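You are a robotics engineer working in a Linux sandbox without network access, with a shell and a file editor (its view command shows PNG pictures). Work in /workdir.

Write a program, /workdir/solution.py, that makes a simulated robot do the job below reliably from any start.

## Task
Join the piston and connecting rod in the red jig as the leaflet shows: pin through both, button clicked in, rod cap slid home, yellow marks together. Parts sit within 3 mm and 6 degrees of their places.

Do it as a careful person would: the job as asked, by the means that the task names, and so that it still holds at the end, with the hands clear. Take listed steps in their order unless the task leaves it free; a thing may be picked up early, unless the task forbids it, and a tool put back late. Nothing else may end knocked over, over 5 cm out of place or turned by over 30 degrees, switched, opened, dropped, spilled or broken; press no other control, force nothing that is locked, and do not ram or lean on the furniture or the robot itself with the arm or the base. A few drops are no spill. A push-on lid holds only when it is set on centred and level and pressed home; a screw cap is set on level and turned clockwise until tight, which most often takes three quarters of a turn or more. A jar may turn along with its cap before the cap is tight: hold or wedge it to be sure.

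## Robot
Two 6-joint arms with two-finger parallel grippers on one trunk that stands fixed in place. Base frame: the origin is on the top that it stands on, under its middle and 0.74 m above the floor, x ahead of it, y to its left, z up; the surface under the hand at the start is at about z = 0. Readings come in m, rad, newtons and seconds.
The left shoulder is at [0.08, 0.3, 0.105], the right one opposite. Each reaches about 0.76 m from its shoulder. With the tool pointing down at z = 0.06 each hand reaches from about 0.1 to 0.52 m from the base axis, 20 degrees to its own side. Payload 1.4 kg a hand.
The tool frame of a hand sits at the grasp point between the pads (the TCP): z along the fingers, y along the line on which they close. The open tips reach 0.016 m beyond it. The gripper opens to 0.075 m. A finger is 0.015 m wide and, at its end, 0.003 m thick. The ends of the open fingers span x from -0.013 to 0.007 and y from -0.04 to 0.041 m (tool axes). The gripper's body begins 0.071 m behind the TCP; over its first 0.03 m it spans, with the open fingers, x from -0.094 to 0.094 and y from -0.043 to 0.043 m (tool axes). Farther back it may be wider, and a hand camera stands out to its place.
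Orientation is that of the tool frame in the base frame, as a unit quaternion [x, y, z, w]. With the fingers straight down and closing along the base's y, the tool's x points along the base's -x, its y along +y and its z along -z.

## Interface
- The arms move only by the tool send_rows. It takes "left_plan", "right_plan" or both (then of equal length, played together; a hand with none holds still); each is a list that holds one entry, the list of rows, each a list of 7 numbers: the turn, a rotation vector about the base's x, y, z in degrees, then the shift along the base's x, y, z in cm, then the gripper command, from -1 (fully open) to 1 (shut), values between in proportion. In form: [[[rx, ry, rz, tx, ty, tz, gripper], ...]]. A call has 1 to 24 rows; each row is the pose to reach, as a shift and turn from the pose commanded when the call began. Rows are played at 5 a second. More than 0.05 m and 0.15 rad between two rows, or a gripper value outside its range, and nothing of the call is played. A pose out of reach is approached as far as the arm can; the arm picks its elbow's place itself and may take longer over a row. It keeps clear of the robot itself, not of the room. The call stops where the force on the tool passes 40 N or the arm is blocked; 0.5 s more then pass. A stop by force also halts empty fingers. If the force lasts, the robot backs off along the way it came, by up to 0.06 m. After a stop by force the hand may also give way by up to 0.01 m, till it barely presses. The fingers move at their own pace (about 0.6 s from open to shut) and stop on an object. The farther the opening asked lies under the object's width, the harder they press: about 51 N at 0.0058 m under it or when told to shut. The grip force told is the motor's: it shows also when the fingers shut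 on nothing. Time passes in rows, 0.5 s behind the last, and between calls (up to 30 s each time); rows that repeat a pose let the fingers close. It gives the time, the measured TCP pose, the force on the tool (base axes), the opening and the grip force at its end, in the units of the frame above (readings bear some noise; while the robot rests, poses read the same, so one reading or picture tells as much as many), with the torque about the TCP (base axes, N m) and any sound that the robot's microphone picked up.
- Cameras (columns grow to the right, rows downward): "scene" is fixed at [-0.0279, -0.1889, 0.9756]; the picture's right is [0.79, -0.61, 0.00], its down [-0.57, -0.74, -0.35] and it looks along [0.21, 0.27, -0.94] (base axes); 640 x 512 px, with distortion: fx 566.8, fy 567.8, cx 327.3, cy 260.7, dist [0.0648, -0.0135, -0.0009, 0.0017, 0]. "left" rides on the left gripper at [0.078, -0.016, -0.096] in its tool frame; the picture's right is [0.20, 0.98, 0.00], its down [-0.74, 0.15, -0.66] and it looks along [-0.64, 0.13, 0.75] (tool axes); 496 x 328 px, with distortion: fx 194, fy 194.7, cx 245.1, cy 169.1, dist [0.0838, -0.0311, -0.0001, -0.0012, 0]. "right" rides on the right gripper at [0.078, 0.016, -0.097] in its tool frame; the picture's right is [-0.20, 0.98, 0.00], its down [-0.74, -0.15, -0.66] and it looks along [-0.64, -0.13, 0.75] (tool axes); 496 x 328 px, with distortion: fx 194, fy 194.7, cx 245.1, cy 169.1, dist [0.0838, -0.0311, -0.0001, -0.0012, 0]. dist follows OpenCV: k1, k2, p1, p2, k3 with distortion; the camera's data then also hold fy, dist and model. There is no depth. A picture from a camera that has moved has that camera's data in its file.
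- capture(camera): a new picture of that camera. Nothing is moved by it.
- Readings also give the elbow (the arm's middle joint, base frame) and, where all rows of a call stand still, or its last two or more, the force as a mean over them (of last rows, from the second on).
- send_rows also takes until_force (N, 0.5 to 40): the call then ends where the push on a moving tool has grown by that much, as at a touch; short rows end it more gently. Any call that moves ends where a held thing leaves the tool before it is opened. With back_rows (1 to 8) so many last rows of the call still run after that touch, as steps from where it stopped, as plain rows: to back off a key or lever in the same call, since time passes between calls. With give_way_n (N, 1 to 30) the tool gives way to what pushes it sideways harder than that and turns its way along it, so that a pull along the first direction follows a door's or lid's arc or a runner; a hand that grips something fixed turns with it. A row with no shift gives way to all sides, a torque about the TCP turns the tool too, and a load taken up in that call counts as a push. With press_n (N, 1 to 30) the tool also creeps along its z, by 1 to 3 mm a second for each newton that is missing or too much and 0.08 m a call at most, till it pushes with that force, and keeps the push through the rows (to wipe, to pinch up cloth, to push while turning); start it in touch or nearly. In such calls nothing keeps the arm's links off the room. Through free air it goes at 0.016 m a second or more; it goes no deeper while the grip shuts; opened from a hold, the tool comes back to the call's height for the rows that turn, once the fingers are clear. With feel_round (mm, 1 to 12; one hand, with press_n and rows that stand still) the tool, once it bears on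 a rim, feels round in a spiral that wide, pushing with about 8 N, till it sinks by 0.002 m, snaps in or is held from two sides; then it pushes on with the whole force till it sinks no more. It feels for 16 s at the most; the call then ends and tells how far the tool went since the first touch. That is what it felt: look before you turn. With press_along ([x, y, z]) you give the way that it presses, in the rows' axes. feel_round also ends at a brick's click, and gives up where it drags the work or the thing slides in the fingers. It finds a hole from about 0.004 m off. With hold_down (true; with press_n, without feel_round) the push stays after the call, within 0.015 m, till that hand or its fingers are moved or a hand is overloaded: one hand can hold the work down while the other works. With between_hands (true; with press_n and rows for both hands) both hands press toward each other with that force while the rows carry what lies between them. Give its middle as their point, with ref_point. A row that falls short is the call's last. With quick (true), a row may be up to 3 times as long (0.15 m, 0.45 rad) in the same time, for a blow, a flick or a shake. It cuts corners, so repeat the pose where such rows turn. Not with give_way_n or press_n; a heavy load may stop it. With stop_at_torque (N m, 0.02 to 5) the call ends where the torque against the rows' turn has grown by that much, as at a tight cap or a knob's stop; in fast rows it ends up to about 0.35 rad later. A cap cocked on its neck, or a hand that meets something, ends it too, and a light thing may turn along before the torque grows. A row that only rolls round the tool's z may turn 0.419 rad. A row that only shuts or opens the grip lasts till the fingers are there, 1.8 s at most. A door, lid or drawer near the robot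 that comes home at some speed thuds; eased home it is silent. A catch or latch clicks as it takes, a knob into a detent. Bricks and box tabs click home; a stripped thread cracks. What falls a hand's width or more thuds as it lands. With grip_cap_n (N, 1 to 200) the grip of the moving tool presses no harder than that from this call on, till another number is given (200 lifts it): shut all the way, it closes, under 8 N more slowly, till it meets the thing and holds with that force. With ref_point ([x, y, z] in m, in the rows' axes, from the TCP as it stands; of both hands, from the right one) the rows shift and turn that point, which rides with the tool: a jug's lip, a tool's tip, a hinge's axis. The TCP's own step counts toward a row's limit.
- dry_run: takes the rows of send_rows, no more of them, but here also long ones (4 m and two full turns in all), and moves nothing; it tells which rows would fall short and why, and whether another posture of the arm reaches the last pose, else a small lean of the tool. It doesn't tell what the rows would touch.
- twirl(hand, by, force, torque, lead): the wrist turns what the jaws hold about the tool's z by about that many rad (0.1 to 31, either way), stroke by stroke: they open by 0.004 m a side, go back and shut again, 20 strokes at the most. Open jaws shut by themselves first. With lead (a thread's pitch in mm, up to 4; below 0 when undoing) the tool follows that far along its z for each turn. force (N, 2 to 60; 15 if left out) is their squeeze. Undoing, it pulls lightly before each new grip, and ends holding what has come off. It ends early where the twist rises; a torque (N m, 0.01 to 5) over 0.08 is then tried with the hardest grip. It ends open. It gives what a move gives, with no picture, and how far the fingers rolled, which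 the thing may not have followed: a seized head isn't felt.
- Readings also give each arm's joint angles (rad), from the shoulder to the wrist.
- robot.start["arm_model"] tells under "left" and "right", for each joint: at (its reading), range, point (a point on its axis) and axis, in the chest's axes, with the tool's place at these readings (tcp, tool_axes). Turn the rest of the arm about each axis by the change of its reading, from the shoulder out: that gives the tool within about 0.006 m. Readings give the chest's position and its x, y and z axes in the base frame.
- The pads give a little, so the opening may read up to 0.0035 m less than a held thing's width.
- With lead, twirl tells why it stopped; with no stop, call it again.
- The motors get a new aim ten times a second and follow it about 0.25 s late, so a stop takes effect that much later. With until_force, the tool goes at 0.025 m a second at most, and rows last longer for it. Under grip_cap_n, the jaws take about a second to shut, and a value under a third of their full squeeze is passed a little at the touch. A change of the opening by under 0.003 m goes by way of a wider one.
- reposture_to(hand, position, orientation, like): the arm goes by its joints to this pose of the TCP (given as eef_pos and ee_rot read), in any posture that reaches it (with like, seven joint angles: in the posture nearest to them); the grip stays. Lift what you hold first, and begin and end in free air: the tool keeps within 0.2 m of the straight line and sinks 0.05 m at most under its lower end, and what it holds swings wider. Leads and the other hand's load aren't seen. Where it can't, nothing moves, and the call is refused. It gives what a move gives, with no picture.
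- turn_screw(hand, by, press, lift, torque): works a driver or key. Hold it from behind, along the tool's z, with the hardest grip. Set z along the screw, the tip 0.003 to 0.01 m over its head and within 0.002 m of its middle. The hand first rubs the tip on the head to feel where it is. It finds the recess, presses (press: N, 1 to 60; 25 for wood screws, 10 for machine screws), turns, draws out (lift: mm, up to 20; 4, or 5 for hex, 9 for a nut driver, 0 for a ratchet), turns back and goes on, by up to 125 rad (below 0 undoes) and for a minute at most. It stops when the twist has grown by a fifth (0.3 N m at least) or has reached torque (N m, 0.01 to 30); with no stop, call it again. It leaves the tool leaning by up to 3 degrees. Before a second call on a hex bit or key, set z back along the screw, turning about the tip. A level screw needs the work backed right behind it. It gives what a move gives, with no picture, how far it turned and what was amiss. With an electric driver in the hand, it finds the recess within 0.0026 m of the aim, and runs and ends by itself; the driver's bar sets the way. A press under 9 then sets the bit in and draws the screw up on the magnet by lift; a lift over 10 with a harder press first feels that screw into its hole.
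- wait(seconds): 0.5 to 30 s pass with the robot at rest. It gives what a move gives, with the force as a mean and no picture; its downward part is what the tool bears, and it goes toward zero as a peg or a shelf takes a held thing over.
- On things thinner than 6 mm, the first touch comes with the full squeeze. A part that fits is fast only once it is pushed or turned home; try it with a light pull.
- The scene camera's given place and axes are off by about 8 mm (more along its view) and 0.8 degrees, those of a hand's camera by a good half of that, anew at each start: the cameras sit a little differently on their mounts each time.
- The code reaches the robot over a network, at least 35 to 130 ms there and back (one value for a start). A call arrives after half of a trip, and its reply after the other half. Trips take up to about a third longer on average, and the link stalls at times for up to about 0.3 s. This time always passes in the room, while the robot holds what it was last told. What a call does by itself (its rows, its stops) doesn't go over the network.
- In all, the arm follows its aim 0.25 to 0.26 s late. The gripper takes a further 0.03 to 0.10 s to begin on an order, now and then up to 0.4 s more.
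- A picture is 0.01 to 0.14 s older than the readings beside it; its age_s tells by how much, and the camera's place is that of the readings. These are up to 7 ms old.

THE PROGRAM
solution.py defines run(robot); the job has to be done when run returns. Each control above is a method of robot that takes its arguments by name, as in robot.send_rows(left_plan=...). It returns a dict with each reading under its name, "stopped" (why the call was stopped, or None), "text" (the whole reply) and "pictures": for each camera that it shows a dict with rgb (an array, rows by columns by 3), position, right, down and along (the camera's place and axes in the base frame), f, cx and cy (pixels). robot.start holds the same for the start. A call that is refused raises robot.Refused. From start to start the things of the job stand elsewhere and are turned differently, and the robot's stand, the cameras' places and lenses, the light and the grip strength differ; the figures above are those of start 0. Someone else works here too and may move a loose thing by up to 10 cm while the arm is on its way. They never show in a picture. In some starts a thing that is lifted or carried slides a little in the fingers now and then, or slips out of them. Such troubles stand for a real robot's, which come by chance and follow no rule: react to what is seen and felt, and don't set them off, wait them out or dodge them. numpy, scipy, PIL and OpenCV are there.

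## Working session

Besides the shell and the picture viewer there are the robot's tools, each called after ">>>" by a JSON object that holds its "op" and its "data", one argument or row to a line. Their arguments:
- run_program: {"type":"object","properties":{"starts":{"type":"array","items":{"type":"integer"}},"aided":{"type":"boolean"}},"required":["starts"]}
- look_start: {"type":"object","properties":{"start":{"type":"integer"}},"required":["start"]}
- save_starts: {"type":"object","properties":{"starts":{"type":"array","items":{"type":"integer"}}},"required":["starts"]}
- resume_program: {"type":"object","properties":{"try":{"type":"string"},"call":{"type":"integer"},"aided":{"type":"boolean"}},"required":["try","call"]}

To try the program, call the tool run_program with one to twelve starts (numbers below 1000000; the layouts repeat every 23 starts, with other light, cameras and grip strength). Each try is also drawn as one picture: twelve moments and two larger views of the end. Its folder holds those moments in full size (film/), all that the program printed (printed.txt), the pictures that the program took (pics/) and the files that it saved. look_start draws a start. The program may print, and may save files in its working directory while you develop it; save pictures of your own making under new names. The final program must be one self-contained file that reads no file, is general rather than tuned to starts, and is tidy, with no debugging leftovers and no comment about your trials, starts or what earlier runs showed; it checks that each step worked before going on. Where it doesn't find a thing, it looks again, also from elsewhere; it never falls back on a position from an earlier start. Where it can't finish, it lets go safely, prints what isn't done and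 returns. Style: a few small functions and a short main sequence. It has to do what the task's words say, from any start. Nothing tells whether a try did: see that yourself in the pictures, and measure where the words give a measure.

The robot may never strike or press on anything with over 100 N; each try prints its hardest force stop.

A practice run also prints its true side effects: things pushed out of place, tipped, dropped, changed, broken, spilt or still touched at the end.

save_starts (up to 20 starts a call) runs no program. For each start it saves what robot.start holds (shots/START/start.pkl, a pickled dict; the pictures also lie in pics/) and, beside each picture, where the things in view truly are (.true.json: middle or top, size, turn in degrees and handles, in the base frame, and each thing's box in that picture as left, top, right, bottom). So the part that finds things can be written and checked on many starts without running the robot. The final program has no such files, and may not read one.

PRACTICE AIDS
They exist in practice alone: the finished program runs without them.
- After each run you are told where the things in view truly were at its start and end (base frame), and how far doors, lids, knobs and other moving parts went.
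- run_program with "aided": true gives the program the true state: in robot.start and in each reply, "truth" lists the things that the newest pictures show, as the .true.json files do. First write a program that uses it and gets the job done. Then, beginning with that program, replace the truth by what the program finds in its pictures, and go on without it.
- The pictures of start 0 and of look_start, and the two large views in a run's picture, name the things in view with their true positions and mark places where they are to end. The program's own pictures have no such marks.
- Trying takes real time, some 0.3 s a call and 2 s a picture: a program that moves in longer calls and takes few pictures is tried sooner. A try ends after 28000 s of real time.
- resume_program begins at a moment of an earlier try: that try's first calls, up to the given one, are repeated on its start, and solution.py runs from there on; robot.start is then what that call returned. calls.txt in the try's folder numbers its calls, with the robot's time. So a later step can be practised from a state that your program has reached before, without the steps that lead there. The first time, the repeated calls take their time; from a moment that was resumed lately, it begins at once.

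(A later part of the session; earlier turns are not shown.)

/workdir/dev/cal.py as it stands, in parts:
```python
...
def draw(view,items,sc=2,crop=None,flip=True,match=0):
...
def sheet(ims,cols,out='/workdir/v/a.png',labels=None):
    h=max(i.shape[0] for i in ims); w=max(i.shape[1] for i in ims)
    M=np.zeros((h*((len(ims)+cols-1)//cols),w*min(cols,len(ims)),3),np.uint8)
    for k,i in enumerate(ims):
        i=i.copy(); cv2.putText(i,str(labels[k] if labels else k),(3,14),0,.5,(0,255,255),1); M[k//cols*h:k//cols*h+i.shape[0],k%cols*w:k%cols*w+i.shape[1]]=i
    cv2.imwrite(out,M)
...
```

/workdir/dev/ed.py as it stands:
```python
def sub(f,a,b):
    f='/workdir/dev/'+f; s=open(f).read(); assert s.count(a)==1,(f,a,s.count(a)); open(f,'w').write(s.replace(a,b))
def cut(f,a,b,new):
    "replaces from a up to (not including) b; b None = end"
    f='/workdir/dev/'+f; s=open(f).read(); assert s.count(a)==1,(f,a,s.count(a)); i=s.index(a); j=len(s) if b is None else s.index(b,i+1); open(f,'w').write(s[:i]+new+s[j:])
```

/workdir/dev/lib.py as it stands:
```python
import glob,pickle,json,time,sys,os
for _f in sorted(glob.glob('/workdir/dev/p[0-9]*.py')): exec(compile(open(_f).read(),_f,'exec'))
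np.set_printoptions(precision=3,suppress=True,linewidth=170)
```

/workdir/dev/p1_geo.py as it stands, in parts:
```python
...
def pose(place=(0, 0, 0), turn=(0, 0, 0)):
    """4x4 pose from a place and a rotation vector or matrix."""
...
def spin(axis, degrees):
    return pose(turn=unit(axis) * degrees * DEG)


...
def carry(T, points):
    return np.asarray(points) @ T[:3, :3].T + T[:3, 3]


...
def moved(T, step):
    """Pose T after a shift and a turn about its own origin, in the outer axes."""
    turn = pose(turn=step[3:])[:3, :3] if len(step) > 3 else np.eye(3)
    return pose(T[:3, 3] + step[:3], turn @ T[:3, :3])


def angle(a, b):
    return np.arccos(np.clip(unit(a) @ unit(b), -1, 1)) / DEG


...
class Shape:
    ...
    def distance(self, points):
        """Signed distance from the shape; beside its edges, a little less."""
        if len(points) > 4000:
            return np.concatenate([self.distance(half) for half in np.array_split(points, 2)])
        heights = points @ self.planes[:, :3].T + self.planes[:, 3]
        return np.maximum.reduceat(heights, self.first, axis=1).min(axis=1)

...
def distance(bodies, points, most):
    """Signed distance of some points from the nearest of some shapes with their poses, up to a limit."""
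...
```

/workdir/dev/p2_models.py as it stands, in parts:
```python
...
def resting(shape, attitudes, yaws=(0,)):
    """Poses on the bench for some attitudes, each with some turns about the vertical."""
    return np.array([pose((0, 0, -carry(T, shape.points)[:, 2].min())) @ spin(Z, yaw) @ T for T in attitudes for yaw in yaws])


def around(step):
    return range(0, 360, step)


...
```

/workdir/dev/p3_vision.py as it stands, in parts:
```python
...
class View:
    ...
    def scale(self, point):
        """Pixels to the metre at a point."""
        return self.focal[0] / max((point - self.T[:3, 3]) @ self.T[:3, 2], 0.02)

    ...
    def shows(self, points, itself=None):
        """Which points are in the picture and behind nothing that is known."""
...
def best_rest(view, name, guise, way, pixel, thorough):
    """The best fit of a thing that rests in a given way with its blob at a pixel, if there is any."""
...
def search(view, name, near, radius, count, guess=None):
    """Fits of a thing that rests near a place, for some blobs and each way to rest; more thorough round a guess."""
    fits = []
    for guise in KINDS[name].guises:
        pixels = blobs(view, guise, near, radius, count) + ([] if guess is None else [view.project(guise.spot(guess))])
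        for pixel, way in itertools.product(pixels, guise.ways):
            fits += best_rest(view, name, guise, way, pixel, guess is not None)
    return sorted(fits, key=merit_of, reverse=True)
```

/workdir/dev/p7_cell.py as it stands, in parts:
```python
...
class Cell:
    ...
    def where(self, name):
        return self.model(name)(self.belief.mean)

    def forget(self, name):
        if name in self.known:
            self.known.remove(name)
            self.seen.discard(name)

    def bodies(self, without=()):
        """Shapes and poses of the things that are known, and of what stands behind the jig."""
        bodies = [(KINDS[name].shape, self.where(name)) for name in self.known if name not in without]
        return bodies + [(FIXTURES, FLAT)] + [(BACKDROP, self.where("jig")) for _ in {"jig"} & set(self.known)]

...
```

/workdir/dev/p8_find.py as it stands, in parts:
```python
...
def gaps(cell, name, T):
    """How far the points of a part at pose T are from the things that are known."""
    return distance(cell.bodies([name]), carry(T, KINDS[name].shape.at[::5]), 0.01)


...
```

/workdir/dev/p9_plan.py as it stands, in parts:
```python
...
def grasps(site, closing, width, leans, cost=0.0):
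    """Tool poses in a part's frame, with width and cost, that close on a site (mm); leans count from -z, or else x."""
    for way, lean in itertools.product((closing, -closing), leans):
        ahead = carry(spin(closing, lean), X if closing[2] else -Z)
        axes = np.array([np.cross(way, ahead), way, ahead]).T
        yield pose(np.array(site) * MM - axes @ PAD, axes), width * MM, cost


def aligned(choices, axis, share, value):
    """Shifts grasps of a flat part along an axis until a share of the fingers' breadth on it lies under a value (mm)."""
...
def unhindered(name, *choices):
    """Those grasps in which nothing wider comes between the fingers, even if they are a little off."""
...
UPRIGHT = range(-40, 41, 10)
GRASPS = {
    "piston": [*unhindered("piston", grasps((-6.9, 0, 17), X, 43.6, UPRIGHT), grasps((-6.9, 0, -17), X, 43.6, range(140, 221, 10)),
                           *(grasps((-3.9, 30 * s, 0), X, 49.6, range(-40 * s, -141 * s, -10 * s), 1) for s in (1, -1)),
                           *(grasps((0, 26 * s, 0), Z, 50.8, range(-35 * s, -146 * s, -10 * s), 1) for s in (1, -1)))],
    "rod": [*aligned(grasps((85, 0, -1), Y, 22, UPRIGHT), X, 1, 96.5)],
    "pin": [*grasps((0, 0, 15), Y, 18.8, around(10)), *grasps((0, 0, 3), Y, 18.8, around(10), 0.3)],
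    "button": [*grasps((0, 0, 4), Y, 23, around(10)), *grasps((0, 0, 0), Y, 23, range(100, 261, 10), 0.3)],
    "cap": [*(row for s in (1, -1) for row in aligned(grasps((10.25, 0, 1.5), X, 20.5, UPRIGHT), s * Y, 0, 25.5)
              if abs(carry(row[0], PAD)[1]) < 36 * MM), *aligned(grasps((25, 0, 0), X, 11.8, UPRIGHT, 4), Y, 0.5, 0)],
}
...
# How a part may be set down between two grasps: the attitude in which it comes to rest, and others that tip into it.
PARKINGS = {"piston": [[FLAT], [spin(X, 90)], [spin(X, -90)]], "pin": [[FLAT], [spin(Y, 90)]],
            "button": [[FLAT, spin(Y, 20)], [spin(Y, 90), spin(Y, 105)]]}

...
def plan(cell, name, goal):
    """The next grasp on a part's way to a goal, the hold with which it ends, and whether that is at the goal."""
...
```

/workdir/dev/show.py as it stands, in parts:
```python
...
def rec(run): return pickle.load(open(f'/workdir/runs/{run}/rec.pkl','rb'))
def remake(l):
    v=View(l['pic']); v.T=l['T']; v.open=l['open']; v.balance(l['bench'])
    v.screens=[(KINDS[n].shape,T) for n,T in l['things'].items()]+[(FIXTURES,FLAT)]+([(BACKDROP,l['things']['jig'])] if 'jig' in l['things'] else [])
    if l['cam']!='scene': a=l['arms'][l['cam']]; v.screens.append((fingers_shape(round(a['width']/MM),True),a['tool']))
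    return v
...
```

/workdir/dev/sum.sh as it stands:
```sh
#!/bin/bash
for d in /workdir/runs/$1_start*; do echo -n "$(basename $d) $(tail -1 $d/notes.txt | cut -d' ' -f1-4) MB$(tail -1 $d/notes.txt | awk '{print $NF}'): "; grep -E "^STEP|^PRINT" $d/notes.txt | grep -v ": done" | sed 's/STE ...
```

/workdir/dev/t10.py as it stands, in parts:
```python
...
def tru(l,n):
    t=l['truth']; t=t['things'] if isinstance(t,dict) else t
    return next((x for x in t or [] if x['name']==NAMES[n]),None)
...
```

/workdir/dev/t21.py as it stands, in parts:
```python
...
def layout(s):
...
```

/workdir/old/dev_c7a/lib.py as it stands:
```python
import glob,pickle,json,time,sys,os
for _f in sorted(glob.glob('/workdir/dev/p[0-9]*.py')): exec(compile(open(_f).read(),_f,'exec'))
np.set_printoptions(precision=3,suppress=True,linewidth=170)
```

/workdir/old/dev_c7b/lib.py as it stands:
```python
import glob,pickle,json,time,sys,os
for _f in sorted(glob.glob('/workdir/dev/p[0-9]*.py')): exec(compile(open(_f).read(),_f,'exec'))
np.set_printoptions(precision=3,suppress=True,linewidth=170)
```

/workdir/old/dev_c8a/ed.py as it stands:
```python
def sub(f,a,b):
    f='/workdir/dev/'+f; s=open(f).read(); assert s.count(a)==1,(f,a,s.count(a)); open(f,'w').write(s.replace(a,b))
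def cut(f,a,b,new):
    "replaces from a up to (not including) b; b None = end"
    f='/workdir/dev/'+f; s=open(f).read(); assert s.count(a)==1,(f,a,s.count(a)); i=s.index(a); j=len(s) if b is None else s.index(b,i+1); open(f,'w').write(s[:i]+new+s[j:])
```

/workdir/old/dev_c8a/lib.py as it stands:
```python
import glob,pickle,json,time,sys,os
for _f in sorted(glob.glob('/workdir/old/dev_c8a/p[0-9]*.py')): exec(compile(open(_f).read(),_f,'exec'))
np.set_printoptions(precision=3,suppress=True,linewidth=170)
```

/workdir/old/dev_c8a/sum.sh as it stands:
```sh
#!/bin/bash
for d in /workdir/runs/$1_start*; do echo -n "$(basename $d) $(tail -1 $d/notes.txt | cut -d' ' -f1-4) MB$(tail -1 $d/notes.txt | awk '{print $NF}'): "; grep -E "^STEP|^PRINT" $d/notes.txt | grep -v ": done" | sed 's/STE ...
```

```bash
cd /workdir/dev; cat > t45.py <<'E'
"t45 run part fromcall : search results in each look against the truth"
from t10 import *
R=rec(sys.argv[1]); n=sys.argv[2]; k=KINDS[n]; c0=int(sys.argv[3]); most=int(sys.argv[4]); ims=[]
def label(f):
    T=f.T; return f"{f.merit:.2f}[x{T[2,0]:+.0f} y{T[2,1]:+.0f} z{T[2,2]:+.0f}]"
for l in [l for l in R['looks'] if l['call']>=c0]:
    t=tru(l,n)
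    if not t: continue
    v=remake(l); v.screens=[s for s in v.screens if s[0] is not k.shape]; c=np.array(t['centre'])
    if not v.shows(c[None]+[0,0,.01])[0]: continue
    F=search(v,n,carry(l['things']['jig'],[.07,0,0]),.6,4)
    tr=[f for f in F if np.linalg.norm(carry(f.T,k.shape.middle)-c)<.03]; fa=[f for f in F if f not in tr]
    print(l['call'],l['cam'],round(v.scale(c)),t['tilt'],*map(label,tr[:4]),'| false',*map(label,fa[:1]),flush=True)
    ims.append(draw(v,[(k.shape,f.T) for f in tr[:1]],3,(c,45)))
    if len(ims)>=most: break
sheet(ims,7)
E
timeout 550 ./r t45.py 024_start6 cap 312 14
```

```text
317 left 801 90 0.67[x-1 y-0 z+0] 0.67[x-1 y+0 z-0] 0.37[x+1 y+0 z+0] 0.34[x+1 y-0 z-0] | false 0.37[x-0 y-1 z+0]
319 left 867 90 0.61[x-1 y+0 z+0] 0.39[x-1 y-0 z-0] 0.31[x-1 y-0 z+0] 0.25[x+0 y+0 z-1] | false 0.30[x-0 y-0 z-1]
321 left 1222 90 0.55[x-1 y-0 z+0] 0.55[x-1 y+0 z-0] 0.37[x+1 y-0 z+0] 0.35[x+1 y-0 z-0] | false 0.20[x-0 y-1 z-0]
324 scene 516 90 0.60[x-1 y-0 z+0] 0.44[x-1 y-0 z-0] 0.40[x+0 y-0 z-1] 0.39[x+1 y+0 z-0] | false 0.39[x+0 y-1 z+0]
364 right 840 90 0.28[x-1 y-0 z+0] 0.28[x-1 y+0 z-0] 0.18[x+1 y+0 z-0] 0.17[x+1 y-0 z-0] | false 0.34[x-0 y-1 z+0]
369 right 899 90 0.41[x-1 y-0 z+0] 0.25[x-1 y+0 z-0] 0.21[x+0 y+0 z-1] 0.18[x-0 y-0 z-1] | false 0.24[x+0 y+1 z+0]
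371 right 760 90 0.49[x-1 y+0 z+0] 0.44[x-1 y-0 z-0] 0.43[x+0 y+1 z+0] 0.42[x+0 y-1 z-0] | false 0.35[x+0 y-1 z-0]
373 right 900 90 0.37[x+0 y+1 z+0] 0.37[x+0 y-1 z-0] 0.34[x+1 y-0 z+0] 0.32[x+1 y+0 z-0] | false 0.26[x-0 y+1 z+0]
375 right 1084 90 0.52[x-1 y+0 z+0] 0.35[x-1 y-0 z-0] 0.22[x+1 y-0 z+0] 0.22[x-0 y-0 z-1] | false 0.23[x-1 y+0 z-0]
377 scene 516 90 0.49[x-1 y+0 z+0] 0.43[x-1 y-0 z-0] 0.41[x+0 y-0 z-1] 0.38[x+1 y+0 z-0] | false 0.41[x-0 y+1 z-0]
421 right 870 90 0.47[x-1 y+0 z+0] 0.45[x-1 y-0 z-0] 0.25[x+0 y-0 z-1] 0.24[x-1 y+0 z-0] | false 0.17[x-0 y-1 z-0]
423 right 761 90 0.49[x-1 y+0 z+0] 0.44[x+0 y+1 z-0] 0.44[x-1 y-0 z-0] 0.41[x+0 y-1 z+0] | false 0.35[x-0 y-1 z-0]
425 right 899 90 0.34[x-1 y+0 z+0] 0.34[x-1 y+0 z+0] 0.34[x-1 y-0 z-0] 0.34[x+1 y-0 z-0] | false 0.31[x-0 y-1 z-0]
427 right 1083 90 0.33[x-1 y+0 z+0] 0.23[x-0 y-0 z-1] 0.23[x-1 y-0 z-0] 0.22[x-1 y-0 z-0] | false 0.23[x+0 y-1 z-0]
```

```bash
cd /workdir/dev; cat t38.py; for n in 018 019 020 021 022 023; do ./r t38.py $n; done 2>&1 | cut -c1-220
```

```text
"t38 run : what happened round drops and stops"
from lib import *
for f in sorted(glob.glob(f'/workdir/runs/{sys.argv[1]}*/rec.pkl')):
    R=pickle.load(open(f,'rb')); C=R['calls']; run=f.split('/')[-2]
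    for i,(k,kw,r) in enumerate(C):
        if r.get('heard') and 'snap' not in str(r['heard']): print(run,i,'heard',r['heard'])
        for a,b in r.items():
            if 'out of reach' in a: print(run,i,a[:5],b[:90],r[a.split()[0]+'_eef_pos'],np.array(r[a.split()[0]+'_joint angles'])[JOINTS].round(2))
        if r.get('stopped') and 'left the tool' in r['stopped']:
            arm=[a for a in ('left','right') if a+'_plan' in kw][0]; held=[l for l in R['looks'] if l['call']<i+8]
            name=next((w for w in re.findall(r'To report: the (\w+)',open(f.replace('rec.pkl','notes.txt')).read())[sum('left the tool' in str(c[2].get('stopped')) for c in C[:i]):]),'') if (re:=__import__('re')) else ''
            print(run,i,name,r['stopped'][:30])
            for j in range(i-4,i+2):
                k,kw,r=C[j]; t=r.get('truth'); t=t['things'] if isinstance(t,dict) else t or []
                print('    ',j,k,r.get('time_s'),len(kw.get(arm+'_plan',[[]])[0]),r.get(arm+'_eef_pos'),r.get(arm+'_gripper_width'),r.get(arm+'_gripper_force'),[(x['centre'],x['tilt']) for x in t if x['name']=={'piston':'piston','rod':'connecting rod','pin':'gudgeon pin','button':'pin button','cap':'rod cap'}.get(name)][:1])
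018_start0 292 cap stopped in row 9 (right hand):
     288 send_rows 779.6 5 [0.2573, -0.2092, 0.0214] 0.0281 0.0 [([0.263, -0.201, 0.01], 0)]
     289 send_rows 781.2 5 [0.2569, -0.2083, 0.0214] 0.0278 0.0 [([0.263, -0.201, 0.01], 0)]
     290 send_rows 782.7 5 [0.2572, -0.2092, 0.0216] 0.0278 0.0 [([0.263, -0.201, 0.01], 0)]
     291 send_rows 784.3 5 [0.259, -0.207, 0.0219] 0.0113 51.0 [([0.266, -0.201, 0.01], 1)]
     292 send_rows 786.8 9 [0.2582, -0.207, 0.0727] 0.0 39.5 [([0.265, -0.199, 0.01], 0)]
     293 reposture_to 787.6 0 [0.2582, -0.2069, 0.0727] 0.0 39.2 [([0.265, -0.199, 0.01], 0)]
019_start13 212 cap stopped in row 8 (right hand):
     208 capture None 0 None None None [([0.403, -0.419, 0.01], 0)]
     209 send_rows 629.4 6 [0.3953, -0.4156, 0.0554] 0.0294 0.1 [([0.403, -0.419, 0.01], 0)]
     210 send_rows 632.2 10 [0.3941, -0.4145, 0.0183] 0.0294 0.0 [([0.403, -0.419, 0.01], 0)]
     211 send_rows 634.0 5 [0.3947, -0.4145, 0.019] 0.0117 58.3 [([0.401, -0.42, 0.01], 0)]
     212 send_rows 636.8 8 [0.396, -0.4154, 0.0695] 0.0 39.6 [([0.404, -0.418, 0.01], 0)]
     213 reposture_to 640.2 0 [0.396, -0.4156, 0.0695] 0.0 40.0 [([0.404, -0.418, 0.01], 0)]
019_start13 229 cap stopped in row 8 (right hand):
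     225 capture None 0 None None None [([0.404, -0.418, 0.01], 0)]
     226 send_rows 668.4 5 [0.3944, -0.4163, 0.0555] 0.0297 0.1 [([0.404, -0.418, 0.01], 0)]
     227 send_rows 671.2 10 [0.3955, -0.4167, 0.0183] 0.0297 0.2 [([0.404, -0.418, 0.01], 0)]
     228 send_rows 674.3 5 [0.3966, -0.4173, 0.0188] 0.0105 58.0 [([0.404, -0.42, 0.01], 1)]
     229 send_rows 676.8 8 [0.3987, -0.4179, 0.0687] 0.0 44.4 [([0.405, -0.42, 0.01], 0)]
     230 reposture_to 677.8 0 [0.3987, -0.418, 0.0686] 0.0 44.7 [([0.405, -0.42, 0.01], 0)]
019_start2 238 right row 6 (row 6: the arm would meet the robot's body; short by 0.004 m and 0.0 rad) [0.1149, -0.0417, 0.0324] [ 1.4  -0.01  2.19  0.79  1.44 -0.87]
019_start20 202 cap stopped in row 8 (right hand):
     198 send_rows 675.0 5 [0.5564, -0.339, 0.0237] 0.0304 0.1 [([0.548, -0.328, 0.01], 0)]
     199 send_rows 676.9 5 [0.5542, -0.3391, 0.0221] 0.0304 0.1 [([0.548, -0.328, 0.01], 0)]
     200 send_rows 678.6 5 [0.5538, -0.3381, 0.0211] 0.0304 0.0 [([0.548, -0.328, 0.01], 0)]
     201 send_rows 680.4 5 [0.5538, -0.3381, 0.0217] 0.0099 54.5 [([0.549, -0.327, 0.011], 4)]
     202 send_rows 683.1 8 [0.5571, -0.3386, 0.0765] 0.0 39.8 [([0.554, -0.331, 0.01], 0)]
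     203 reposture_to 684.0 0 [0.557, -0.3386, 0.0766] 0.0 39.6 [([0.554, -0.331, 0.01], 0)]
019_start5 329 cap stopped in row 1 (right hand):
     325 send_rows 1113.6 5 [0.3189, -0.1616, 0.0203] 0.0301 0.1 [([0.325, -0.159, 0.01], 0)]
     326 send_rows 1115.4 5 [0.3192, -0.1614, 0.0207] 0.0099 57.6 [([0.325, -0.16, 0.01], 2)]
     327 send_rows 1117.8 8 [0.3201, -0.1622, 0.0731] 0.0 42.4 [([0.339, -0.142, 0.01], 0)]
     328 capture None 0 None None None [([0.339, -0.142, 0.01], 0)]
     329 send_rows 1122.2 17 [0.3211, -0.1619, 0.0742] 0.0 42.0 [([0.339, -0.142, 0.01], 0)]
     330 reposture_to 1123.1 0 [0.3212, -0.1621, 0.0742] 0.0 42.2 [([0.339, -0.142, 0.01], 0)]
020_start1 191 right row 6 (row 6: the arm would meet the robot's body; short by 0.01 m and 0.035 rad) [0.0854, -0.0104, 0.088] [ 1.62 -0.39  2.42  0.41  1.92  0.46]
020_start10 60 heard thud
020_start10 60 piston stopped in row 18 (left hand):
     56 send_rows 252.9 9 [0.3496, 0.2937, 0.0646] 0.0638 0.0 [([0.354, 0.298, 0.038], 1)]
     57 send_rows 254.4 5 [0.3499, 0.2938, 0.0649] 0.0437 53.3 [([0.353, 0.298, 0.038], 1)]
     58 send_rows 256.6 8 [0.3481, 0.2937, 0.1122] 0.0437 53.2 [([0.352, 0.298, 0.085], 2)]
     59 capture None 0 None None None [([0.352, 0.298, 0.085], 2)]
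     60 send_rows 262.6 24 [0.3667, 0.2291, 0.1638] 0.0 40.8 [([0.357, 0.327, 0.029], 87)]
     61 reposture_to 263.4 0 [0.3677, 0.2293, 0.1637] 0.0 40.5 [([0.353, 0.326, 0.028], 86)]
020_start15 196 left  row 6 (row 6: the arm would meet the robot's body; short by 0.006 m and 0.017 rad) [0.1502, 0.1443, 0.1057] [ 1.04 -0.52  2.28  1.04  1.56 -0.04]
020_start15 205 left  row 7 (row 7: the arm would meet the robot's body; short by 0.009 m and 0.035 rad) [0.1534, 0.1413, 0.0963] [ 1.01 -0.5   2.3   1.01  1.43 -0.4 ]
020_start4 161 left  row 23 (row 23: the arm would meet the other arm; short by 0.018 m and 0.035 rad) [0.2236, -0.1603, 0.1331] [ 1.24  0.67  0.91  1.14  1.59 -0.05]
020_start4 166 left  row 4 (row 4: the arm would meet the other arm; short by 0.007 m and 0.052 rad) [0.123, -0.1397, 0.1273] [ 1.4   0.71  0.84  1.39  1.4  -0.35]
020_start4 179 left  row 2 (row 2: the arm would meet the other arm; short by 0.009 m and 0.017 rad) [0.1485, -0.1821, 0.1002] [1.4  0.79 0.81 1.22 1.68 0.26]
020_start4 185 left  row 9 (row 9: the arm would meet the other arm; short by 0.031 m and 0.035 rad) [0.1503, -0.1852, 0.0943] [1.4  0.73 0.96 1.09 1.69 0.26]
020_start4 196 left  row 1 (row 1: the arm would meet the other arm; short by 0.009 m and 0.035 rad) [0.1461, -0.1935, 0.1052] [1.41 0.79 0.81 1.18 1.69 0.28]
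020_start4 198 left  row 2 (row 2: the arm would meet the other arm; short by 0.008 m and 0.087 rad) [0.1458, -0.1934, 0.1053] [1.41 0.79 0.81 1.18 1.69 0.29]
020_start4 200 left  row 1 (row 1: the arm would meet the other arm; short by 0.006 m and 0.035 rad) [0.146, -0.1914, 0.1028] [1.41 0.78 0.82 1.18 1.69 0.29]
020_start4 202 left  row 1 (row 1: the arm would meet the other arm; short by 0.014 m and 0.017 rad) [0.1462, -0.1907, 0.1016] [1.41 0.78 0.83 1.18 1.69 0.29]
020_start4 209 left  row 13 (row 13: the arm would meet the other arm; short by 0.009 m and 0.07 rad) [0.1281, -0.1591, 0.0975] [ 1.38  0.68  1.01  1.16  1.44 -0.08]
020_start9 203 right row 3 (row 3: the arm would meet the robot's body; short by 0.004 m and 0.0 rad) [0.0206, -0.0899, 0.0978] [ 1.71 -0.28  2.16  1.05  1.65  0.58]
020_start9 211 right row 2 (row 2: the arm would meet the robot's body; short by 0.008 m and 0.017 rad) [0.0196, -0.0868, 0.0909] [ 1.78 -0.29  2.19  0.98  1.5  -0.38]
021_start10 191 pin stopped in row 1 (left hand): 
     187 send_rows 612.0 9 [0.3522, 0.0382, 0.0214] 0.0369 0.0 [([0.339, 0.035, 0.009], 90)]
     188 send_rows 613.6 5 [0.3523, 0.0382, 0.0215] 0.0179 52.7 [([0.338, 0.036, 0.009], 90)]
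     189 send_rows 615.8 8 [0.3533, 0.038, 0.0715] 0.0 41.3 [([0.355, 0.034, 0.01], 90)]
     190 capture None 0 None None None [([0.355, 0.034, 0.01], 90)]
     191 send_rows 619.8 24 [0.3544, 0.0377, 0.0724] 0.0 40.7 [([0.355, 0.034, 0.01], 90)]
     192 reposture_to 620.6 0 [0.3545, 0.0379, 0.0723] 0.0 40.8 [([0.355, 0.034, 0.01], 90)]
021_start18 60 piston stopped in row 10 (left hand):
     56 send_rows 240.2 5 [0.1859, 0.3794, 0.0293] 0.0749 0.2 [([0.189, 0.348, 0.025], 90)]
     57 send_rows 241.8 5 [0.1854, 0.3798, 0.0292] 0.0504 56.8 [([0.19, 0.348, 0.025], 90)]
     58 send_rows 244.3 9 [0.1876, 0.381, 0.0781] 0.0504 56.7 [([0.191, 0.35, 0.073], 90)]
     59 capture None 0 None None None [([0.191, 0.35, 0.073], 90)]
     60 send_rows 248.9 24 [0.2165, 0.3904, 0.1526] 0.0 38.2 [([0.188, 0.295, 0.025], 90)]
     61 reposture_to 249.8 0 [0.2167, 0.39, 0.1521] 0.0 38.5 [([0.188, 0.295, 0.025], 90)]
021_start18 109 right row 1 (row 1: the arm would meet the robot's body; short by 0.004 m and 0.017 rad) [0.069, -0.12, 0.0943] [ 2.48 -0.08  2.51  1.22  2.4  -0.98]
021_start18 247 right row 1 (row 1: the arm would meet the robot's body; short by 0.015 m and 0.07 rad) [0.2029, -0.274, 0.0788] [ 1.04 -0.37  2.5   1.24  2.06 -0.98]
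021_start18 253 right row 21 (row 21: the arm would meet the robot's body; short by 0.004 m and 0.017 rad) [0.1965, -0.2885, 0.076] [-0.77 -0.26  2.46  1.27  1.11  0.86]
021_start18 259 right row 13 (row 13: the arm would meet the robot's body; short by 0.006 m and 0.035 rad) [0.2007, -0.2951, 0.0784] [-0.5  -0.67  2.5   1.23  0.88 -1.42]
021_start18 266 right row 4 (row 4: the arm would meet the robot's body; short by 0.005 m and 0.035 rad) [0.2087, -0.3127, 0.0799] [-0.94 -0.48  2.53  1.17  1.05  0.89]
021_start18 272 right row 23 (row 23: the arm would meet the robot's body; short by 0.018 m and 0.087 rad) [0.2046, -0.2789, 0.0766] [ 0.7  -0.53  2.46  1.32  2.29  1.83]
021_start45 175 pin stopped in row 8 (right hand):
     171 capture None 0 None None None [([0.383, -0.25, 0.024], 0)]
     172 send_rows 521.6 5 [0.3792, -0.2464, 0.0802] 0.0371 0.0 [([0.383, -0.25, 0.024], 0)]
     173 send_rows 524.1 9 [0.3792, -0.247, 0.0468] 0.0371 0.0 [([0.383, -0.25, 0.024], 0)]
     174 send_rows 525.7 5 [0.3793, -0.2474, 0.0469] 0.0179 57.0 [([0.383, -0.25, 0.024], 0)]
     175 send_rows 528.3 8 [0.3781, -0.2477, 0.0937] 0.0 44.1 [([0.352, -0.252, 0.01], 90)]
     176 reposture_to 529.1 0 [0.3781, -0.2478, 0.0936] 0.0 43.2 [([0.352, -0.252, 0.01], 90)]
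021_start45 307 cap stopped in row 9 (right hand):
     303 capture None 0 None None None [([0.077, -0.102, 0.01], 0)]
     304 send_rows 843.5 5 [0.0789, -0.0789, 0.0533] 0.0281 0.0 [([0.077, -0.102, 0.01], 0)]
     305 send_rows 845.9 9 [0.0782, -0.0787, 0.0192] 0.0281 0.0 [([0.077, -0.102, 0.01], 0)]
     306 send_rows 847.5 5 [0.078, -0.0785, 0.0195] 0.0199 57.2 [([0.076, -0.102, 0.01], 0)]
     307 send_rows 850.2 9 [0.0789, -0.0761, 0.0719] 0.0 43.8 [([0.07, -0.093, 0.01], 0)]
     308 reposture_to 851.0 0 [0.079, -0.0761, 0.0719] 0.0 43.9 [([0.07, -0.093, 0.01], 0)]
022_start112 193 heard pop
022_start115 114 rod stopped in row 1 (left hand): 
     110 send_rows 427.8 10 [0.3606, 0.1387, 0.023] 0.0397 0.1 []
     111 send_rows 429.4 5 [0.3606, 0.1395, 0.0234] 0.0214 51.5 []
     112 send_rows 431.7 8 [0.3634, 0.1415, 0.0803] 0.0 39.9 []
     113 capture None 0 None None None []
     114 send_rows 435.6 17 [0.3634, 0.1409, 0.0801] 0.0 39.1 []
     115 reposture_to 436.5 0 [0.3633, 0.1405, 0.08] 0.0 39.4 []
023_start116 187 pin stopped in row 23 (left hand):
     183 send_rows 616.5 9 [0.3534, 0.4269, 0.0186] 0.0366 0.1 []
     184 send_rows 618.1 5 [0.3533, 0.427, 0.019] 0.0175 54.9 []
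     185 send_rows 620.3 8 [0.354, 0.4278, 0.0682] 0.0175 55.1 []
     186 capture None 0 None None None []
     187 send_rows 628.0 24 [0.332, 0.4156, 0.1435] 0.0 42.6 []
     188 reposture_to 628.8 0 [0.3321, 0.4146, 0.1431] 0.0 42.4 []
023_start119 126 rod stopped in row 1 (left hand): 
     122 send_rows 496.3 5 [0.3708, 0.1306, 0.0215] 0.0397 0.1 []
     123 send_rows 498.0 5 [0.3713, 0.1312, 0.0221] 0.0219 52.8 []
     124 send_rows 500.2 8 [0.3715, 0.131, 0.0792] 0.0 40.5 []
     125 capture None 0 None None None []
     126 send_rows 505.5 20 [0.3724, 0.1305, 0.0791] 0.0 40.9 []
     127 reposture_to 506.3 0 [0.3725, 0.1303, 0.079] 0.0 40.7 []
023_start119 266 left  row 7 (row 7: the arm would meet the robot's body; short by 0.004 m and 0.017 rad) [0.2517, 0.2295, 0.0969] [ 0.38 -0.46  2.3   0.92  1.6  -0.04]
023_start120 217 pin stopped in row 8 (left hand): 
     213 capture None 0 None None None []
     214 send_rows 674.1 6 [0.1344, -0.1011, 0.0974] 0.0366 0.1 []
     215 send_rows 676.7 10 [0.1338, -0.1012, 0.0608] 0.0366 0.1 []
     216 send_rows 678.3 5 [0.134, -0.1015, 0.0611] 0.0178 58.0 []
     217 send_rows 680.9 8 [0.136, -0.1015, 0.111] 0.0 44.6 []
     218 reposture_to 681.7 0 [0.1358, -0.1015, 0.111] 0.0 44.9 []
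```

```bash
cd /workdir/dev; ./sum.sh 024 | cut -c1-420; ./r t42.py 024_start0::piston 024_start3::piston | cut -c1-200
```

```text
024_start0 wall 708 cpu 196 MB427: survey@0;find_parts@18;seat_piston@45;!let fall for practice.;PRINT To report: the piston slipped from;seat_piston@77;!no way to grasp the piston.;seat_piston@79;!no way to grasp the piston.;seat_piston@81;!no way to grasp the piston.;seat_piston@83;!no way to grasp the piston.;seat_piston@85;!no way to grasp the piston.;seat_piston@87;!no way to grasp the piston.;seat_piston@89;!no
024_start12 wall 5039 cpu 1648 MB971: survey@0;find_parts@18;seat_piston@51;!let fall for practice.;PRINT To report: the piston slipped from;!the piston is nowhere to be seen.;seat_piston@143;!the piston is nowhere to be seen.;seat_piston@216;!the piston is nowhere to be seen.;seat_piston@292;!the piston is nowhere to be seen.;seat_piston@359;!the piston is nowhere to be seen.;seat_piston@425;!the piston is nowhere t
024_start13 wall 1380 cpu 255 MB548: survey@0;find_parts@18;seat_piston@48;lay_rod@82;!let fall for practice.;PRINT To report: the rod slipped from th;lay_rod@108;slide_rod@128;insert_pin@155;insert_button@194;!let fall for practice.;PRINT To report: the button slipped from;insert_button@223;lay_cap@249;!let fall for practice.;PRINT To report: the cap slipped from th;lay_cap@276;!stopped in row 1 (right hand): the he
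024_start14 wall 5592 cpu 1871 MB989: survey@0;find_parts@20;seat_piston@47;!let fall for practice.;PRINT To report: the piston slipped from;!the piston is nowhere to be seen.;seat_piston@136;!the piston is nowhere to be seen.;seat_piston@215;!the piston is nowhere to be seen.;seat_piston@299;!the piston is nowhere to be seen.;seat_piston@382;!the piston is nowhere to be seen.;seat_piston@470;!the piston is nowhere t
024_start3 wall 603 cpu 139 MB422: survey@0;find_parts@17;seat_piston@44;!let fall for practice.;PRINT To report: the piston slipped from;seat_piston@76;!no way to grasp the piston.;seat_piston@78;!no way to grasp the piston.;seat_piston@81;!no way to grasp the piston.;seat_piston@83;!no way to grasp the piston.;seat_piston@87;!no way to grasp the piston.;seat_piston@89;!no way to grasp the piston.;seat_piston@91;!no
024_start6 wall 2847 cpu 448 MB966: survey@0;find_parts@20;seat_piston@52;!let fall for practice.;PRINT To report: the piston slipped from;seat_piston@88;lay_rod@128;!let fall for practice.;PRINT To report: the rod slipped from th;lay_rod@153;slide_rod@177;insert_pin@205;!the pin is not under the hand.;insert_pin@214;insert_button@243;push_button@286;lay_cap@296;!let fall for practice.;PRINT To report: the cap slippe
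024_start0::piston [0.417 0.378 0.027] x [ 0.01 -0.02  1.  ] z [-0.99 -0.14  0.01] free 2 [2.431 4.512   inf] crowded 0 [inf inf inf]
   left w51 lean 46 4.5 inf own [174. 171.] {'leaflet': -36}
   left w51 lean 36 2.4 inf own [191. 183.] {'leaflet': -29}
024_start3::piston [0.192 0.275 0.039] x [0.16 0.99 0.01] z [-0.37  0.05  0.93] free 4 [0.27  0.294 0.749] crowded 0 [inf inf inf]
   left w44 lean 42 1.9 inf own [-44. -53.] {}
   left w44 lean 32 0.7 inf own [-51. -36.] {}
   left w44 lean 22 0.3 inf own [-58. -25.] {}
   left w44 lean 12 0.3 inf own [-44. -14.] {}
```

View /workdir/v/a.png

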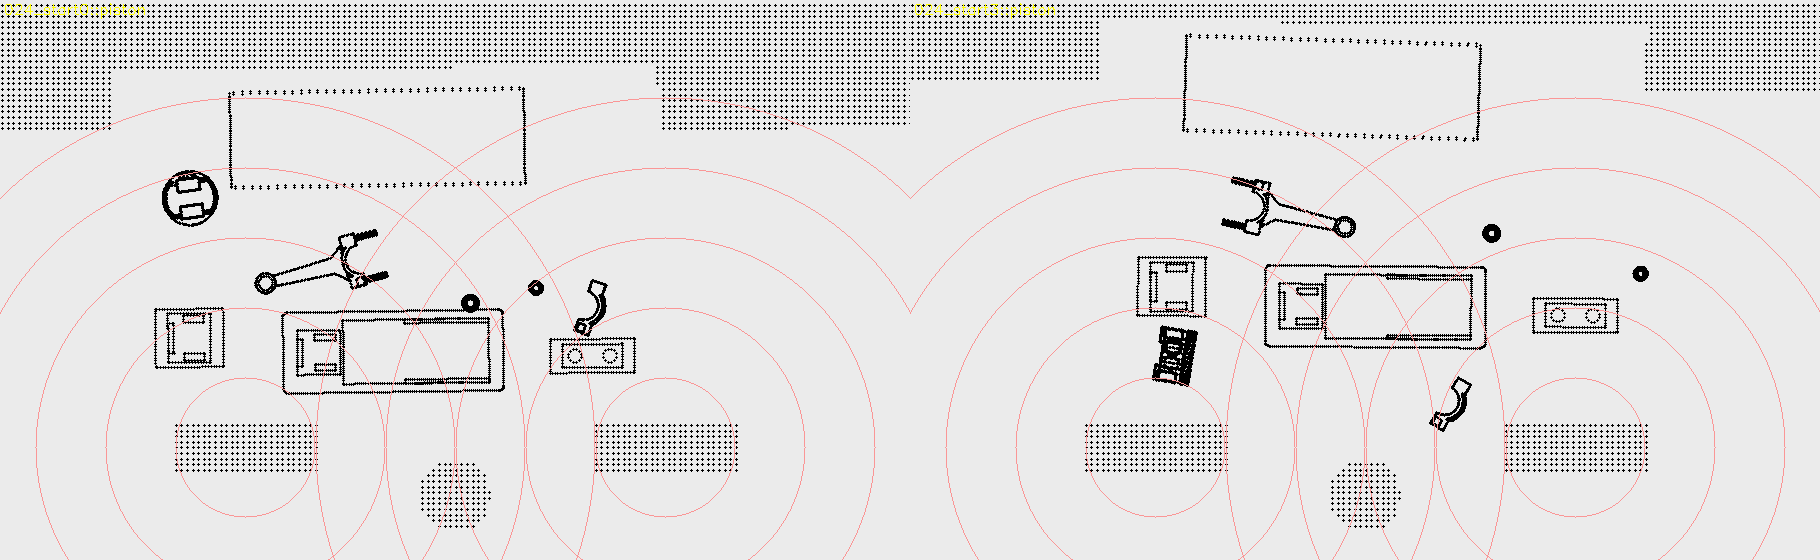

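```bash
cd /workdir/dev; cp -r /workdir/dev /workdir/old/dev_c9a 2>/dev/null; rm -f /workdir/old/dev_c9a/*.pkl; python - <<'E'
from ed import *
sub('p9_plan.py','''                           *(grasps((0, 26 * s, 0), Z, 50.8, range(-35 * s, -146 * s, -10 * s), 1) for s in (1, -1)))],''',
'''                           *(grasps((0, 26 * s, 0), Z, 50.8, range(-35 * s, -146 * s, -10 * s), 1) for s in (1, -1)),
                           *(grasps((2, 26 * s, 0), Z, 50.8, range(-155 * s, -196 * s, -10 * s), 2) for s in (1, -1)))],''')
sub('p9_plan.py','''*grasps((0, 0, 3), Y, 18.8, around(10), 0.3)],''','''*grasps((0, 0, 3), Y, 18.8, around(10), 0.3),
            *grasps((0, 0, 0), Z, 48, range(-30, 31, 15), 3)],''')
sub('p9_plan.py','''*aligned(grasps((25, 0, 0), X, 11.8, UPRIGHT, 4), Y, 0.5, 0)],''','''*aligned(grasps((25, 0, 0), X, 11.8, UPRIGHT, 4), Y, 0.5, 0),
            *unhindered("cap", *(grasps((10.25, 32 * s, 0), X, 20.5, range(-45 * s, -226 * s, -10 * s), 2) for s in (1, -1)),
                        *(grasps((10.25, 30 * s, 0), Z, 19.8, around(15), 2) for s in (1, -1)))],''')
sub('p9_plan.py','''PARKINGS = {"piston": [[FLAT], [spin(X, 90)], [spin(X, -90)]], "pin": [[FLAT], [spin(Y, 90)]],
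            "button": [[FLAT, spin(Y, 20)], [spin(Y, 90), spin(Y, 105)]]}''',
'''PARKINGS = {"piston": [[FLAT], [spin(X, 90)], [spin(X, -90)], [spin(Y, -90)]], "pin": [[FLAT], [spin(Y, 90)]],
            "button": [[FLAT, spin(Y, 20)], [spin(Y, 90), spin(Y, 105)]], "cap": [[FLAT], [spin(X, 90)], [spin(X, -90)]]}''')
sub('p3_vision.py','''            fits += best_rest(view, name, guise, way, pixel, guess is not None)
''','''            fits += best_rest(view, name, guise, way, pixel, guess is not None)
        if any(fit.merit > KINDS[name].sure + 0.1 for fit in fits):
            break
''')
E
cat > t46.py <<'E'
from lib import *
for n in ('cap','piston','pin'):
    print(n,len(GRASPS[n]))
    d=collections.defaultdict(list)
    for g,w,c in GRASPS[n]:
        if c>=2: d[(round(w*1000),c,tuple((carry(g,PAD)*1000).round()),tuple(g[:3,1].round()))].append(tuple(g[:3,2].round(2)))
    for k,v in d.items():
        if n!='cap' or k[1]==2: print('  ',[float(x) for x in (k[0],k[1],*k[2],*k[3])],len(v),np.array(v[0]),np.array(v[-1]))
E
./r t46.py
```

```text
cap 186
   [20.0, 2.0, 10.0, 32.0, 0.0, 1.0, 0.0, 0.0] 16 [ 0.   -0.71 -0.71] [0.   0.26 0.97]
   [20.0, 2.0, 10.0, 32.0, 0.0, -1.0, -0.0, -0.0] 11 [ 0.   -0.71 -0.71] [ 0.   -0.57  0.82]
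   [20.0, 2.0, 10.0, -32.0, 0.0, 1.0, 0.0, 0.0] 11 [ 0.    0.71 -0.71] [0.   0.57 0.82]
   [20.0, 2.0, 10.0, -32.0, 0.0, -1.0, -0.0, -0.0] 16 [ 0.    0.71 -0.71] [ 0.   -0.26  0.97]
   [20.0, 2.0, 10.0, 30.0, 0.0, 0.0, 0.0, 1.0] 24 [1. 0. 0.] [ 0.97 -0.26  0.  ]
   [20.0, 2.0, 10.0, 30.0, 0.0, -0.0, -0.0, -1.0] 24 [1. 0. 0.] [ 0.97 -0.26  0.  ]
   [20.0, 2.0, 10.0, -30.0, 0.0, 0.0, 0.0, 1.0] 24 [1. 0. 0.] [ 0.97 -0.26  0.  ]
   [20.0, 2.0, 10.0, -30.0, 0.0, -0.0, -0.0, -1.0] 24 [1. 0. 0.] [ 0.97 -0.26  0.  ]
piston 112
   [51.0, 2.0, 2.0, 26.0, 0.0, 0.0, 0.0, 1.0] 4 [-0.91 -0.42  0.  ] [-1.    0.09  0.  ]
   [51.0, 2.0, 2.0, -26.0, 0.0, -0.0, -0.0, -1.0] 4 [-0.91  0.42  0.  ] [-1.   -0.09  0.  ]
pin 154
   [48.0, 3.0, 0.0, 0.0, 0.0, 0.0, 0.0, 1.0] 5 [ 0.87 -0.5   0.  ] [0.87 0.5  0.  ]
   [48.0, 3.0, 0.0, 0.0, 0.0, -0.0, -0.0, -1.0] 5 [ 0.87 -0.5   0.  ] [0.87 0.5  0.  ]
```

```bash
cd /workdir/dev; python - <<'E'
from ed import *
sub('p9_plan.py','''Z, 19.8, around(15), 2)''','''Z, 19.8, range(15 * s, -196 * s, -15 * s), 2)''')
E
cat > t47.py <<'E'
"t47 part count seed : can a part that fell near its place be got on its way?"
from t21 import *
n=sys.argv[1]; rng=np.random.default_rng(int(sys.argv[3])); k=KINDS[n]
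ATT={'piston':dict(flat=FLAT,r40=spin(X,40),side=spin(X,90),side2=spin(X,-90),r130=spin(X,130),crowndown=spin(Y,-90),crownup=spin(Y,90)),
     'cap':dict(flat=FLAT,flipped=spin(X,180),side=spin(X,90),archdown=spin(Y,90),archup=spin(Y,-90)),
     'pin':dict(lying=spin(Y,90)),'rod':dict(flat=FLAT),'button':dict(flat=FLAT,over=spin(Y,180),side=spin(Y,90),lean=spin(Y,62))}[n]
GOAL=dict(piston=(-27,0,51),cap=(159,0,51),pin=(-27,0,81),rod=(20,0,51),button=(-27,0,81))
res=collections.defaultdict(list); BAD=[]
for i in range(int(sys.argv[2])):
    s=int(rng.choice([0,2,3,4,6,7,8,11,12,14,16,17,19,20,21,22])); cell=layout(s)
    if not cell or n not in cell.known: continue
    J=cell.where('jig'); home=carry(cell.where(n),k.shape.middle)
    for m,g in (('piston',(-27,0,51)),('rod',(-27,0,51)),('pin',None),('button',None)):
        if m==n: break
        if g: cell.belief.mean[m]=J@pose(np.array(g)*MM)
        else: cell.forget(m)
    a=list(ATT)[i%len(ATT)]
    while True:
        T=resting(k.shape,[ATT[a]],[rng.uniform(0,360)])[0]; T=moved(T,(home+rng.normal(size=3)*float(sys.argv[4])-carry(T,k.shape.middle))*(1,1,0))
        if gaps(cell,n,T).min()>0 and distance(cell.bodies([n]),carry(T,k.shape.skin),.01).min()>0: break
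    cell.belief.mean[n]=T; t0=time.time(); o=''
    try:
        for j in range(6):
            try: x,b,done=plan(cell,n,J@pose(np.array(GOAL[n])*MM))
            except Setback:
                if not hasattr(lib,'shove_plan'): raise
                h,push=shove_plan(cell,n); o+=f'S{h.arm.name[0]}{np.linalg.norm(push)*100:.0f} '; cell.belief.mean[n]=moved(cell.where(n),push*(1-.02/np.linalg.norm(push))); continue
            le=lambda h:angle((h.pose@h.grip)[:3,2],-Z); o+=f"{x.arm.name[0].upper()}w{x.width*1000:.0f}:{le(x):.0f}/{le(b):.0f} "
            if done: break
            cell.belief.mean[n]=b.pose
        else: o+='LOOP'
    except Setback: o+='FAIL'; BAD.append((s,a,T))
    res[a].append('FAIL' not in o and 'LOOP' not in o); c=carry(T,k.shape.middle)
    print(s,a,c[:2].round(2),f'r{np.hypot(c[0]-.06,abs(c[1])-.3):.2f}',o,f'{time.time()-t0:.0f}s',flush=True)
print({a:f'{sum(v)}/{len(v)}' for a,v in res.items()}); pickle.dump(BAD,open(f'/tmp/bad_{n}.pkl','wb'))
E
(timeout 560 ./r t47.py cap 30 1 .04 > /tmp/a.txt 2>&1 &) ; timeout 560 ./r t47.py piston 49 1 .07; sleep 3; cat /tmp/a.txt
```

```text
11 flat [0.37 0.24] r0.32 Lw44:10/10  0s
12 r40 [0.36 0.3 ] r0.30 Lw44:0/40 Lw44:10/10  1s
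2 side [0.31 0.15] r0.29 Lw50:50/40 Lw44:10/10  1s
0 side2 [0.34 0.39] r0.29 Lw50:50/40 Lw44:10/10  1s
21 r130 [0.19 0.3 ] r0.13 Lw44:10/50 Rw44:50/40 Lw44:10/10  1s
4 crowndown [0.12 0.03] r0.28 Lw51:45/45 Lw44:50/40 Lw44:10/10  2s
11 crownup [0.35 0.33] r0.29 Lw51:35/55 Lw44:50/40  1s
16 flat [0.41 0.5 ] r0.40 Lw44:10/10  0s
12 r40 [0.46 0.18] r0.42 Lw50:10/50 Lw44:0/0  0s
19 side [0.06 0.15] r0.15 Lw51:15/15 Rw44:50/40 Lw44:10/10  2s
20 side2 [ 0.08 -0.11] r0.19 Rw44:50/40  1s
16 r130 [0.4  0.36] r0.34 Lw50:20/20 Rw44:50/40 Lw44:10/10  1s
0 crowndown [0.35 0.4 ] r0.31 Lw51:45/45 Rw44:50/40 Lw44:10/10  1s
11 crownup [0.41 0.38] r0.36 FAIL 0s
3 flat [0.23 0.25] r0.18 Lw44:10/10  0s
8 r40 [0.38 0.4 ] r0.33 Lw44:0/40 Lw44:10/10  1s
6 side [0.11 0.13] r0.18 Lw50:10/10 Lw44:50/40 Lw44:10/10  1s
7 side2 [0.37 0.43] r0.33 Lw51:15/15 Lw44:50/40 Lw44:10/10  1s
11 r130 [0.39 0.44] r0.36 Lw50:10/50 Rw44:50/40 Lw44:10/10  1s
16 crowndown [0.39 0.66] r0.49 Lw51:45/45 Lw44:50/40 Lw44:0/0  1s
0 crownup [0.22 0.48] r0.25 FAIL 0s
4 flat [0.08 0.08] r0.22 Lw44:20/20  0s
22 r40 [0.35 0.24] r0.29 Lw44:40/0  0s
4 side [0.14 0.1 ] r0.22 Lw44:50/40 Lw44:10/10  0s
17 side2 [0.46 0.52] r0.46 Lw50:50/40 Lw44:10/10  0s
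22 r130 [0.33 0.4 ] r0.29 Lw50:20/20 Rw50:40/50 Lw44:10/10  1s
0 crowndown [0.36 0.34] r0.30 Lw51:35/55 Lw44:50/40 Lw44:10/10  1s
0 crownup [0.39 0.42] r0.35 Lw51:35/55 Lw44:50/40 Lw44:10/10  1s
19 flat [0.16 0.23] r0.12 Lw44:0/0 Lw44:10/10  0s
6 r40 [0.13 0.22] r0.11 Rw50:40/10 Rw44:50/40 Lw44:10/10  1s
7 side [0.33 0.41] r0.29 Lw50:40/50 Lw44:0/0  0s
16 side2 [0.32 0.53] r0.35 Lw50:40/50 Lw44:10/10  0s
8 r130 [0.27 0.43] r0.24 Lw50:0/40 Rw44:50/40 Lw44:10/10  1s
3 crowndown [0.19 0.22] r0.16 Lw51:5/5 Rw51:45/45 Lw44:50/40  2s
0 crownup [0.33 0.37] r0.28 FAIL 0s
11 flat [0.35 0.33] r0.29 Lw44:0/0 Lw44:10/10  0s
11 r40 [0.3  0.35] r0.25 Lw44:10/30 Lw44:10/10  0s
20 side [ 0.11 -0.17] r0.14 Rw50:10/10 Rw44:50/40 Rw44:10/10  1s
16 side2 [0.39 0.54] r0.41 Lw51:15/15 Lw44:50/40 Lw44:10/10  1s
16 r130 [0.38 0.42] r0.34 Lw50:10/30 Rw44:50/40 Lw44:10/10  1s
19 crowndown [0.05 0.16] r0.14 Rw51:45/45 Lw44:50/40  1s
0 crownup [0.31 0.44] r0.28 FAIL 0s
21 flat [0.43 0.56] r0.45 Lw44:30/30 Lw44:10/10  0s
6 r40 [0.16 0.2 ] r0.14 Lw50:0/40 Lw44:10/10  0s
12 side [0.5  0.26] r0.44 Lw44:50/40 Lw44:10/10  0s
8 side2 [0.3 0.5] r0.31 Lw51:15/15 Lw44:50/40  1s
4 r130 [0.15 0.04] r0.27 Lw50:0/40 Rw44:50/40 Lw44:10/10  1s
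0 crowndown [0.4  0.38] r0.35 Lw51:45/45 Lw50:50/40 Lw44:10/10  1s
8 crownup [0.28 0.47] r0.28 FAIL 0s
{'flat': '7/7', 'r40': '7/7', 'side': '7/7', 'side2': '7/7', 'r130': '7/7', 'crowndown': '7/7', 'crownup': '2/7'}
11 flat [ 0.18 -0.22] r0.14 Rw20:0/0 Rw20:0/0  1s
12 flipped [ 0.45 -0.11] r0.43 Rw20:45/45 Lw20:50/40 Lw20:10/10  2s
2 side [ 0.1  -0.05] r0.25 Lw20:50/40 Rw20:0/0  1s
17 archdown [ 0.14 -0.21] r0.12 Rw20:45/45 Rw20:50/40  2s
19 archup [ 0.34 -0.27] r0.28 Lw20:45/45 Lw20:50/40 Lw20:10/10  2s
21 flat [0.02 0.07] r0.24 Lw20:10/10 Lw20:0/0  1s
7 flipped [ 0.26 -0.25] r0.21 Rw20:35/55 Lw20:50/40  1s
20 side [ 0.58 -0.32] r0.52 Rw20:50/40 Rw20:20/20  1s
12 archdown [ 0.43 -0.19] r0.39 Lw20:45/45 Lw20:50/40 Lw20:10/10  2s
19 archup [ 0.31 -0.21] r0.26 Rw20:45/45 Rw20:50/40  1s
20 flat [ 0.58 -0.39] r0.53 Rw20:30/30  0s
16 flipped [ 0.42 -0.03] r0.45 Rw20:45/45 Lw20:50/40  1s
21 side [0.06 0.03] r0.27 Rw20:15/15 Lw20:50/40 Lw20:0/0  2s
0 archdown [ 0.29 -0.19] r0.26 Rw20:45/45 Rw20:50/40 Rw20:0/0  2s
20 archup [ 0.58 -0.35] r0.52 Rw20:45/45 Rw20:50/40 Rw20:20/20  1s
20 flat [ 0.57 -0.29] r0.51 Rw20:30/30 Rw20:20/20  1s
12 flipped [ 0.44 -0.24] r0.39 Rw20:35/55 Lw20:50/40 Lw20:10/10  2s
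0 side [ 0.26 -0.17] r0.23 Rw20:50/40 Rw20:0/0  1s
22 archdown [ 0.08 -0.11] r0.19 Rw20:45/45 Rw20:50/40  1s
12 archup [ 0.4  -0.18] r0.36 FAIL 0s
14 flat [ 0.46 -0.32] r0.40 Rw20:0/0  0s
11 flipped [ 0.31 -0.25] r0.26 Rw20:45/45 Lw20:50/40 Lw20:10/10  3s
8 side [ 0.2  -0.17] r0.19 Rw20:15/15 Lw20:50/40 Lw20:10/10  1s
6 archdown [ 0.13 -0.08] r0.23 FAIL 1s
7 archup [ 0.26 -0.3 ] r0.20 FAIL 0s
21 flat [0.06 0.11] r0.19 Lw20:0/0 Lw20:0/0  1s
2 flipped [ 0.09 -0.1 ] r0.20 FAIL 0s
22 side [ 0.14 -0.15] r0.17 Lw20:50/40 Lw20:10/10  1s
22 archdown [ 0.11 -0.11] r0.20 Rw20:45/45 Rw20:50/40 Rw20:0/0  1s
22 archup [ 0.11 -0.08] r0.23 Rw20:45/45 Rw20:50/40 Rw20:0/0  1s
{'flat': '6/6', 'flipped': '5/6', 'side': '6/6', 'archdown': '5/6', 'archup': '4/6'}
```

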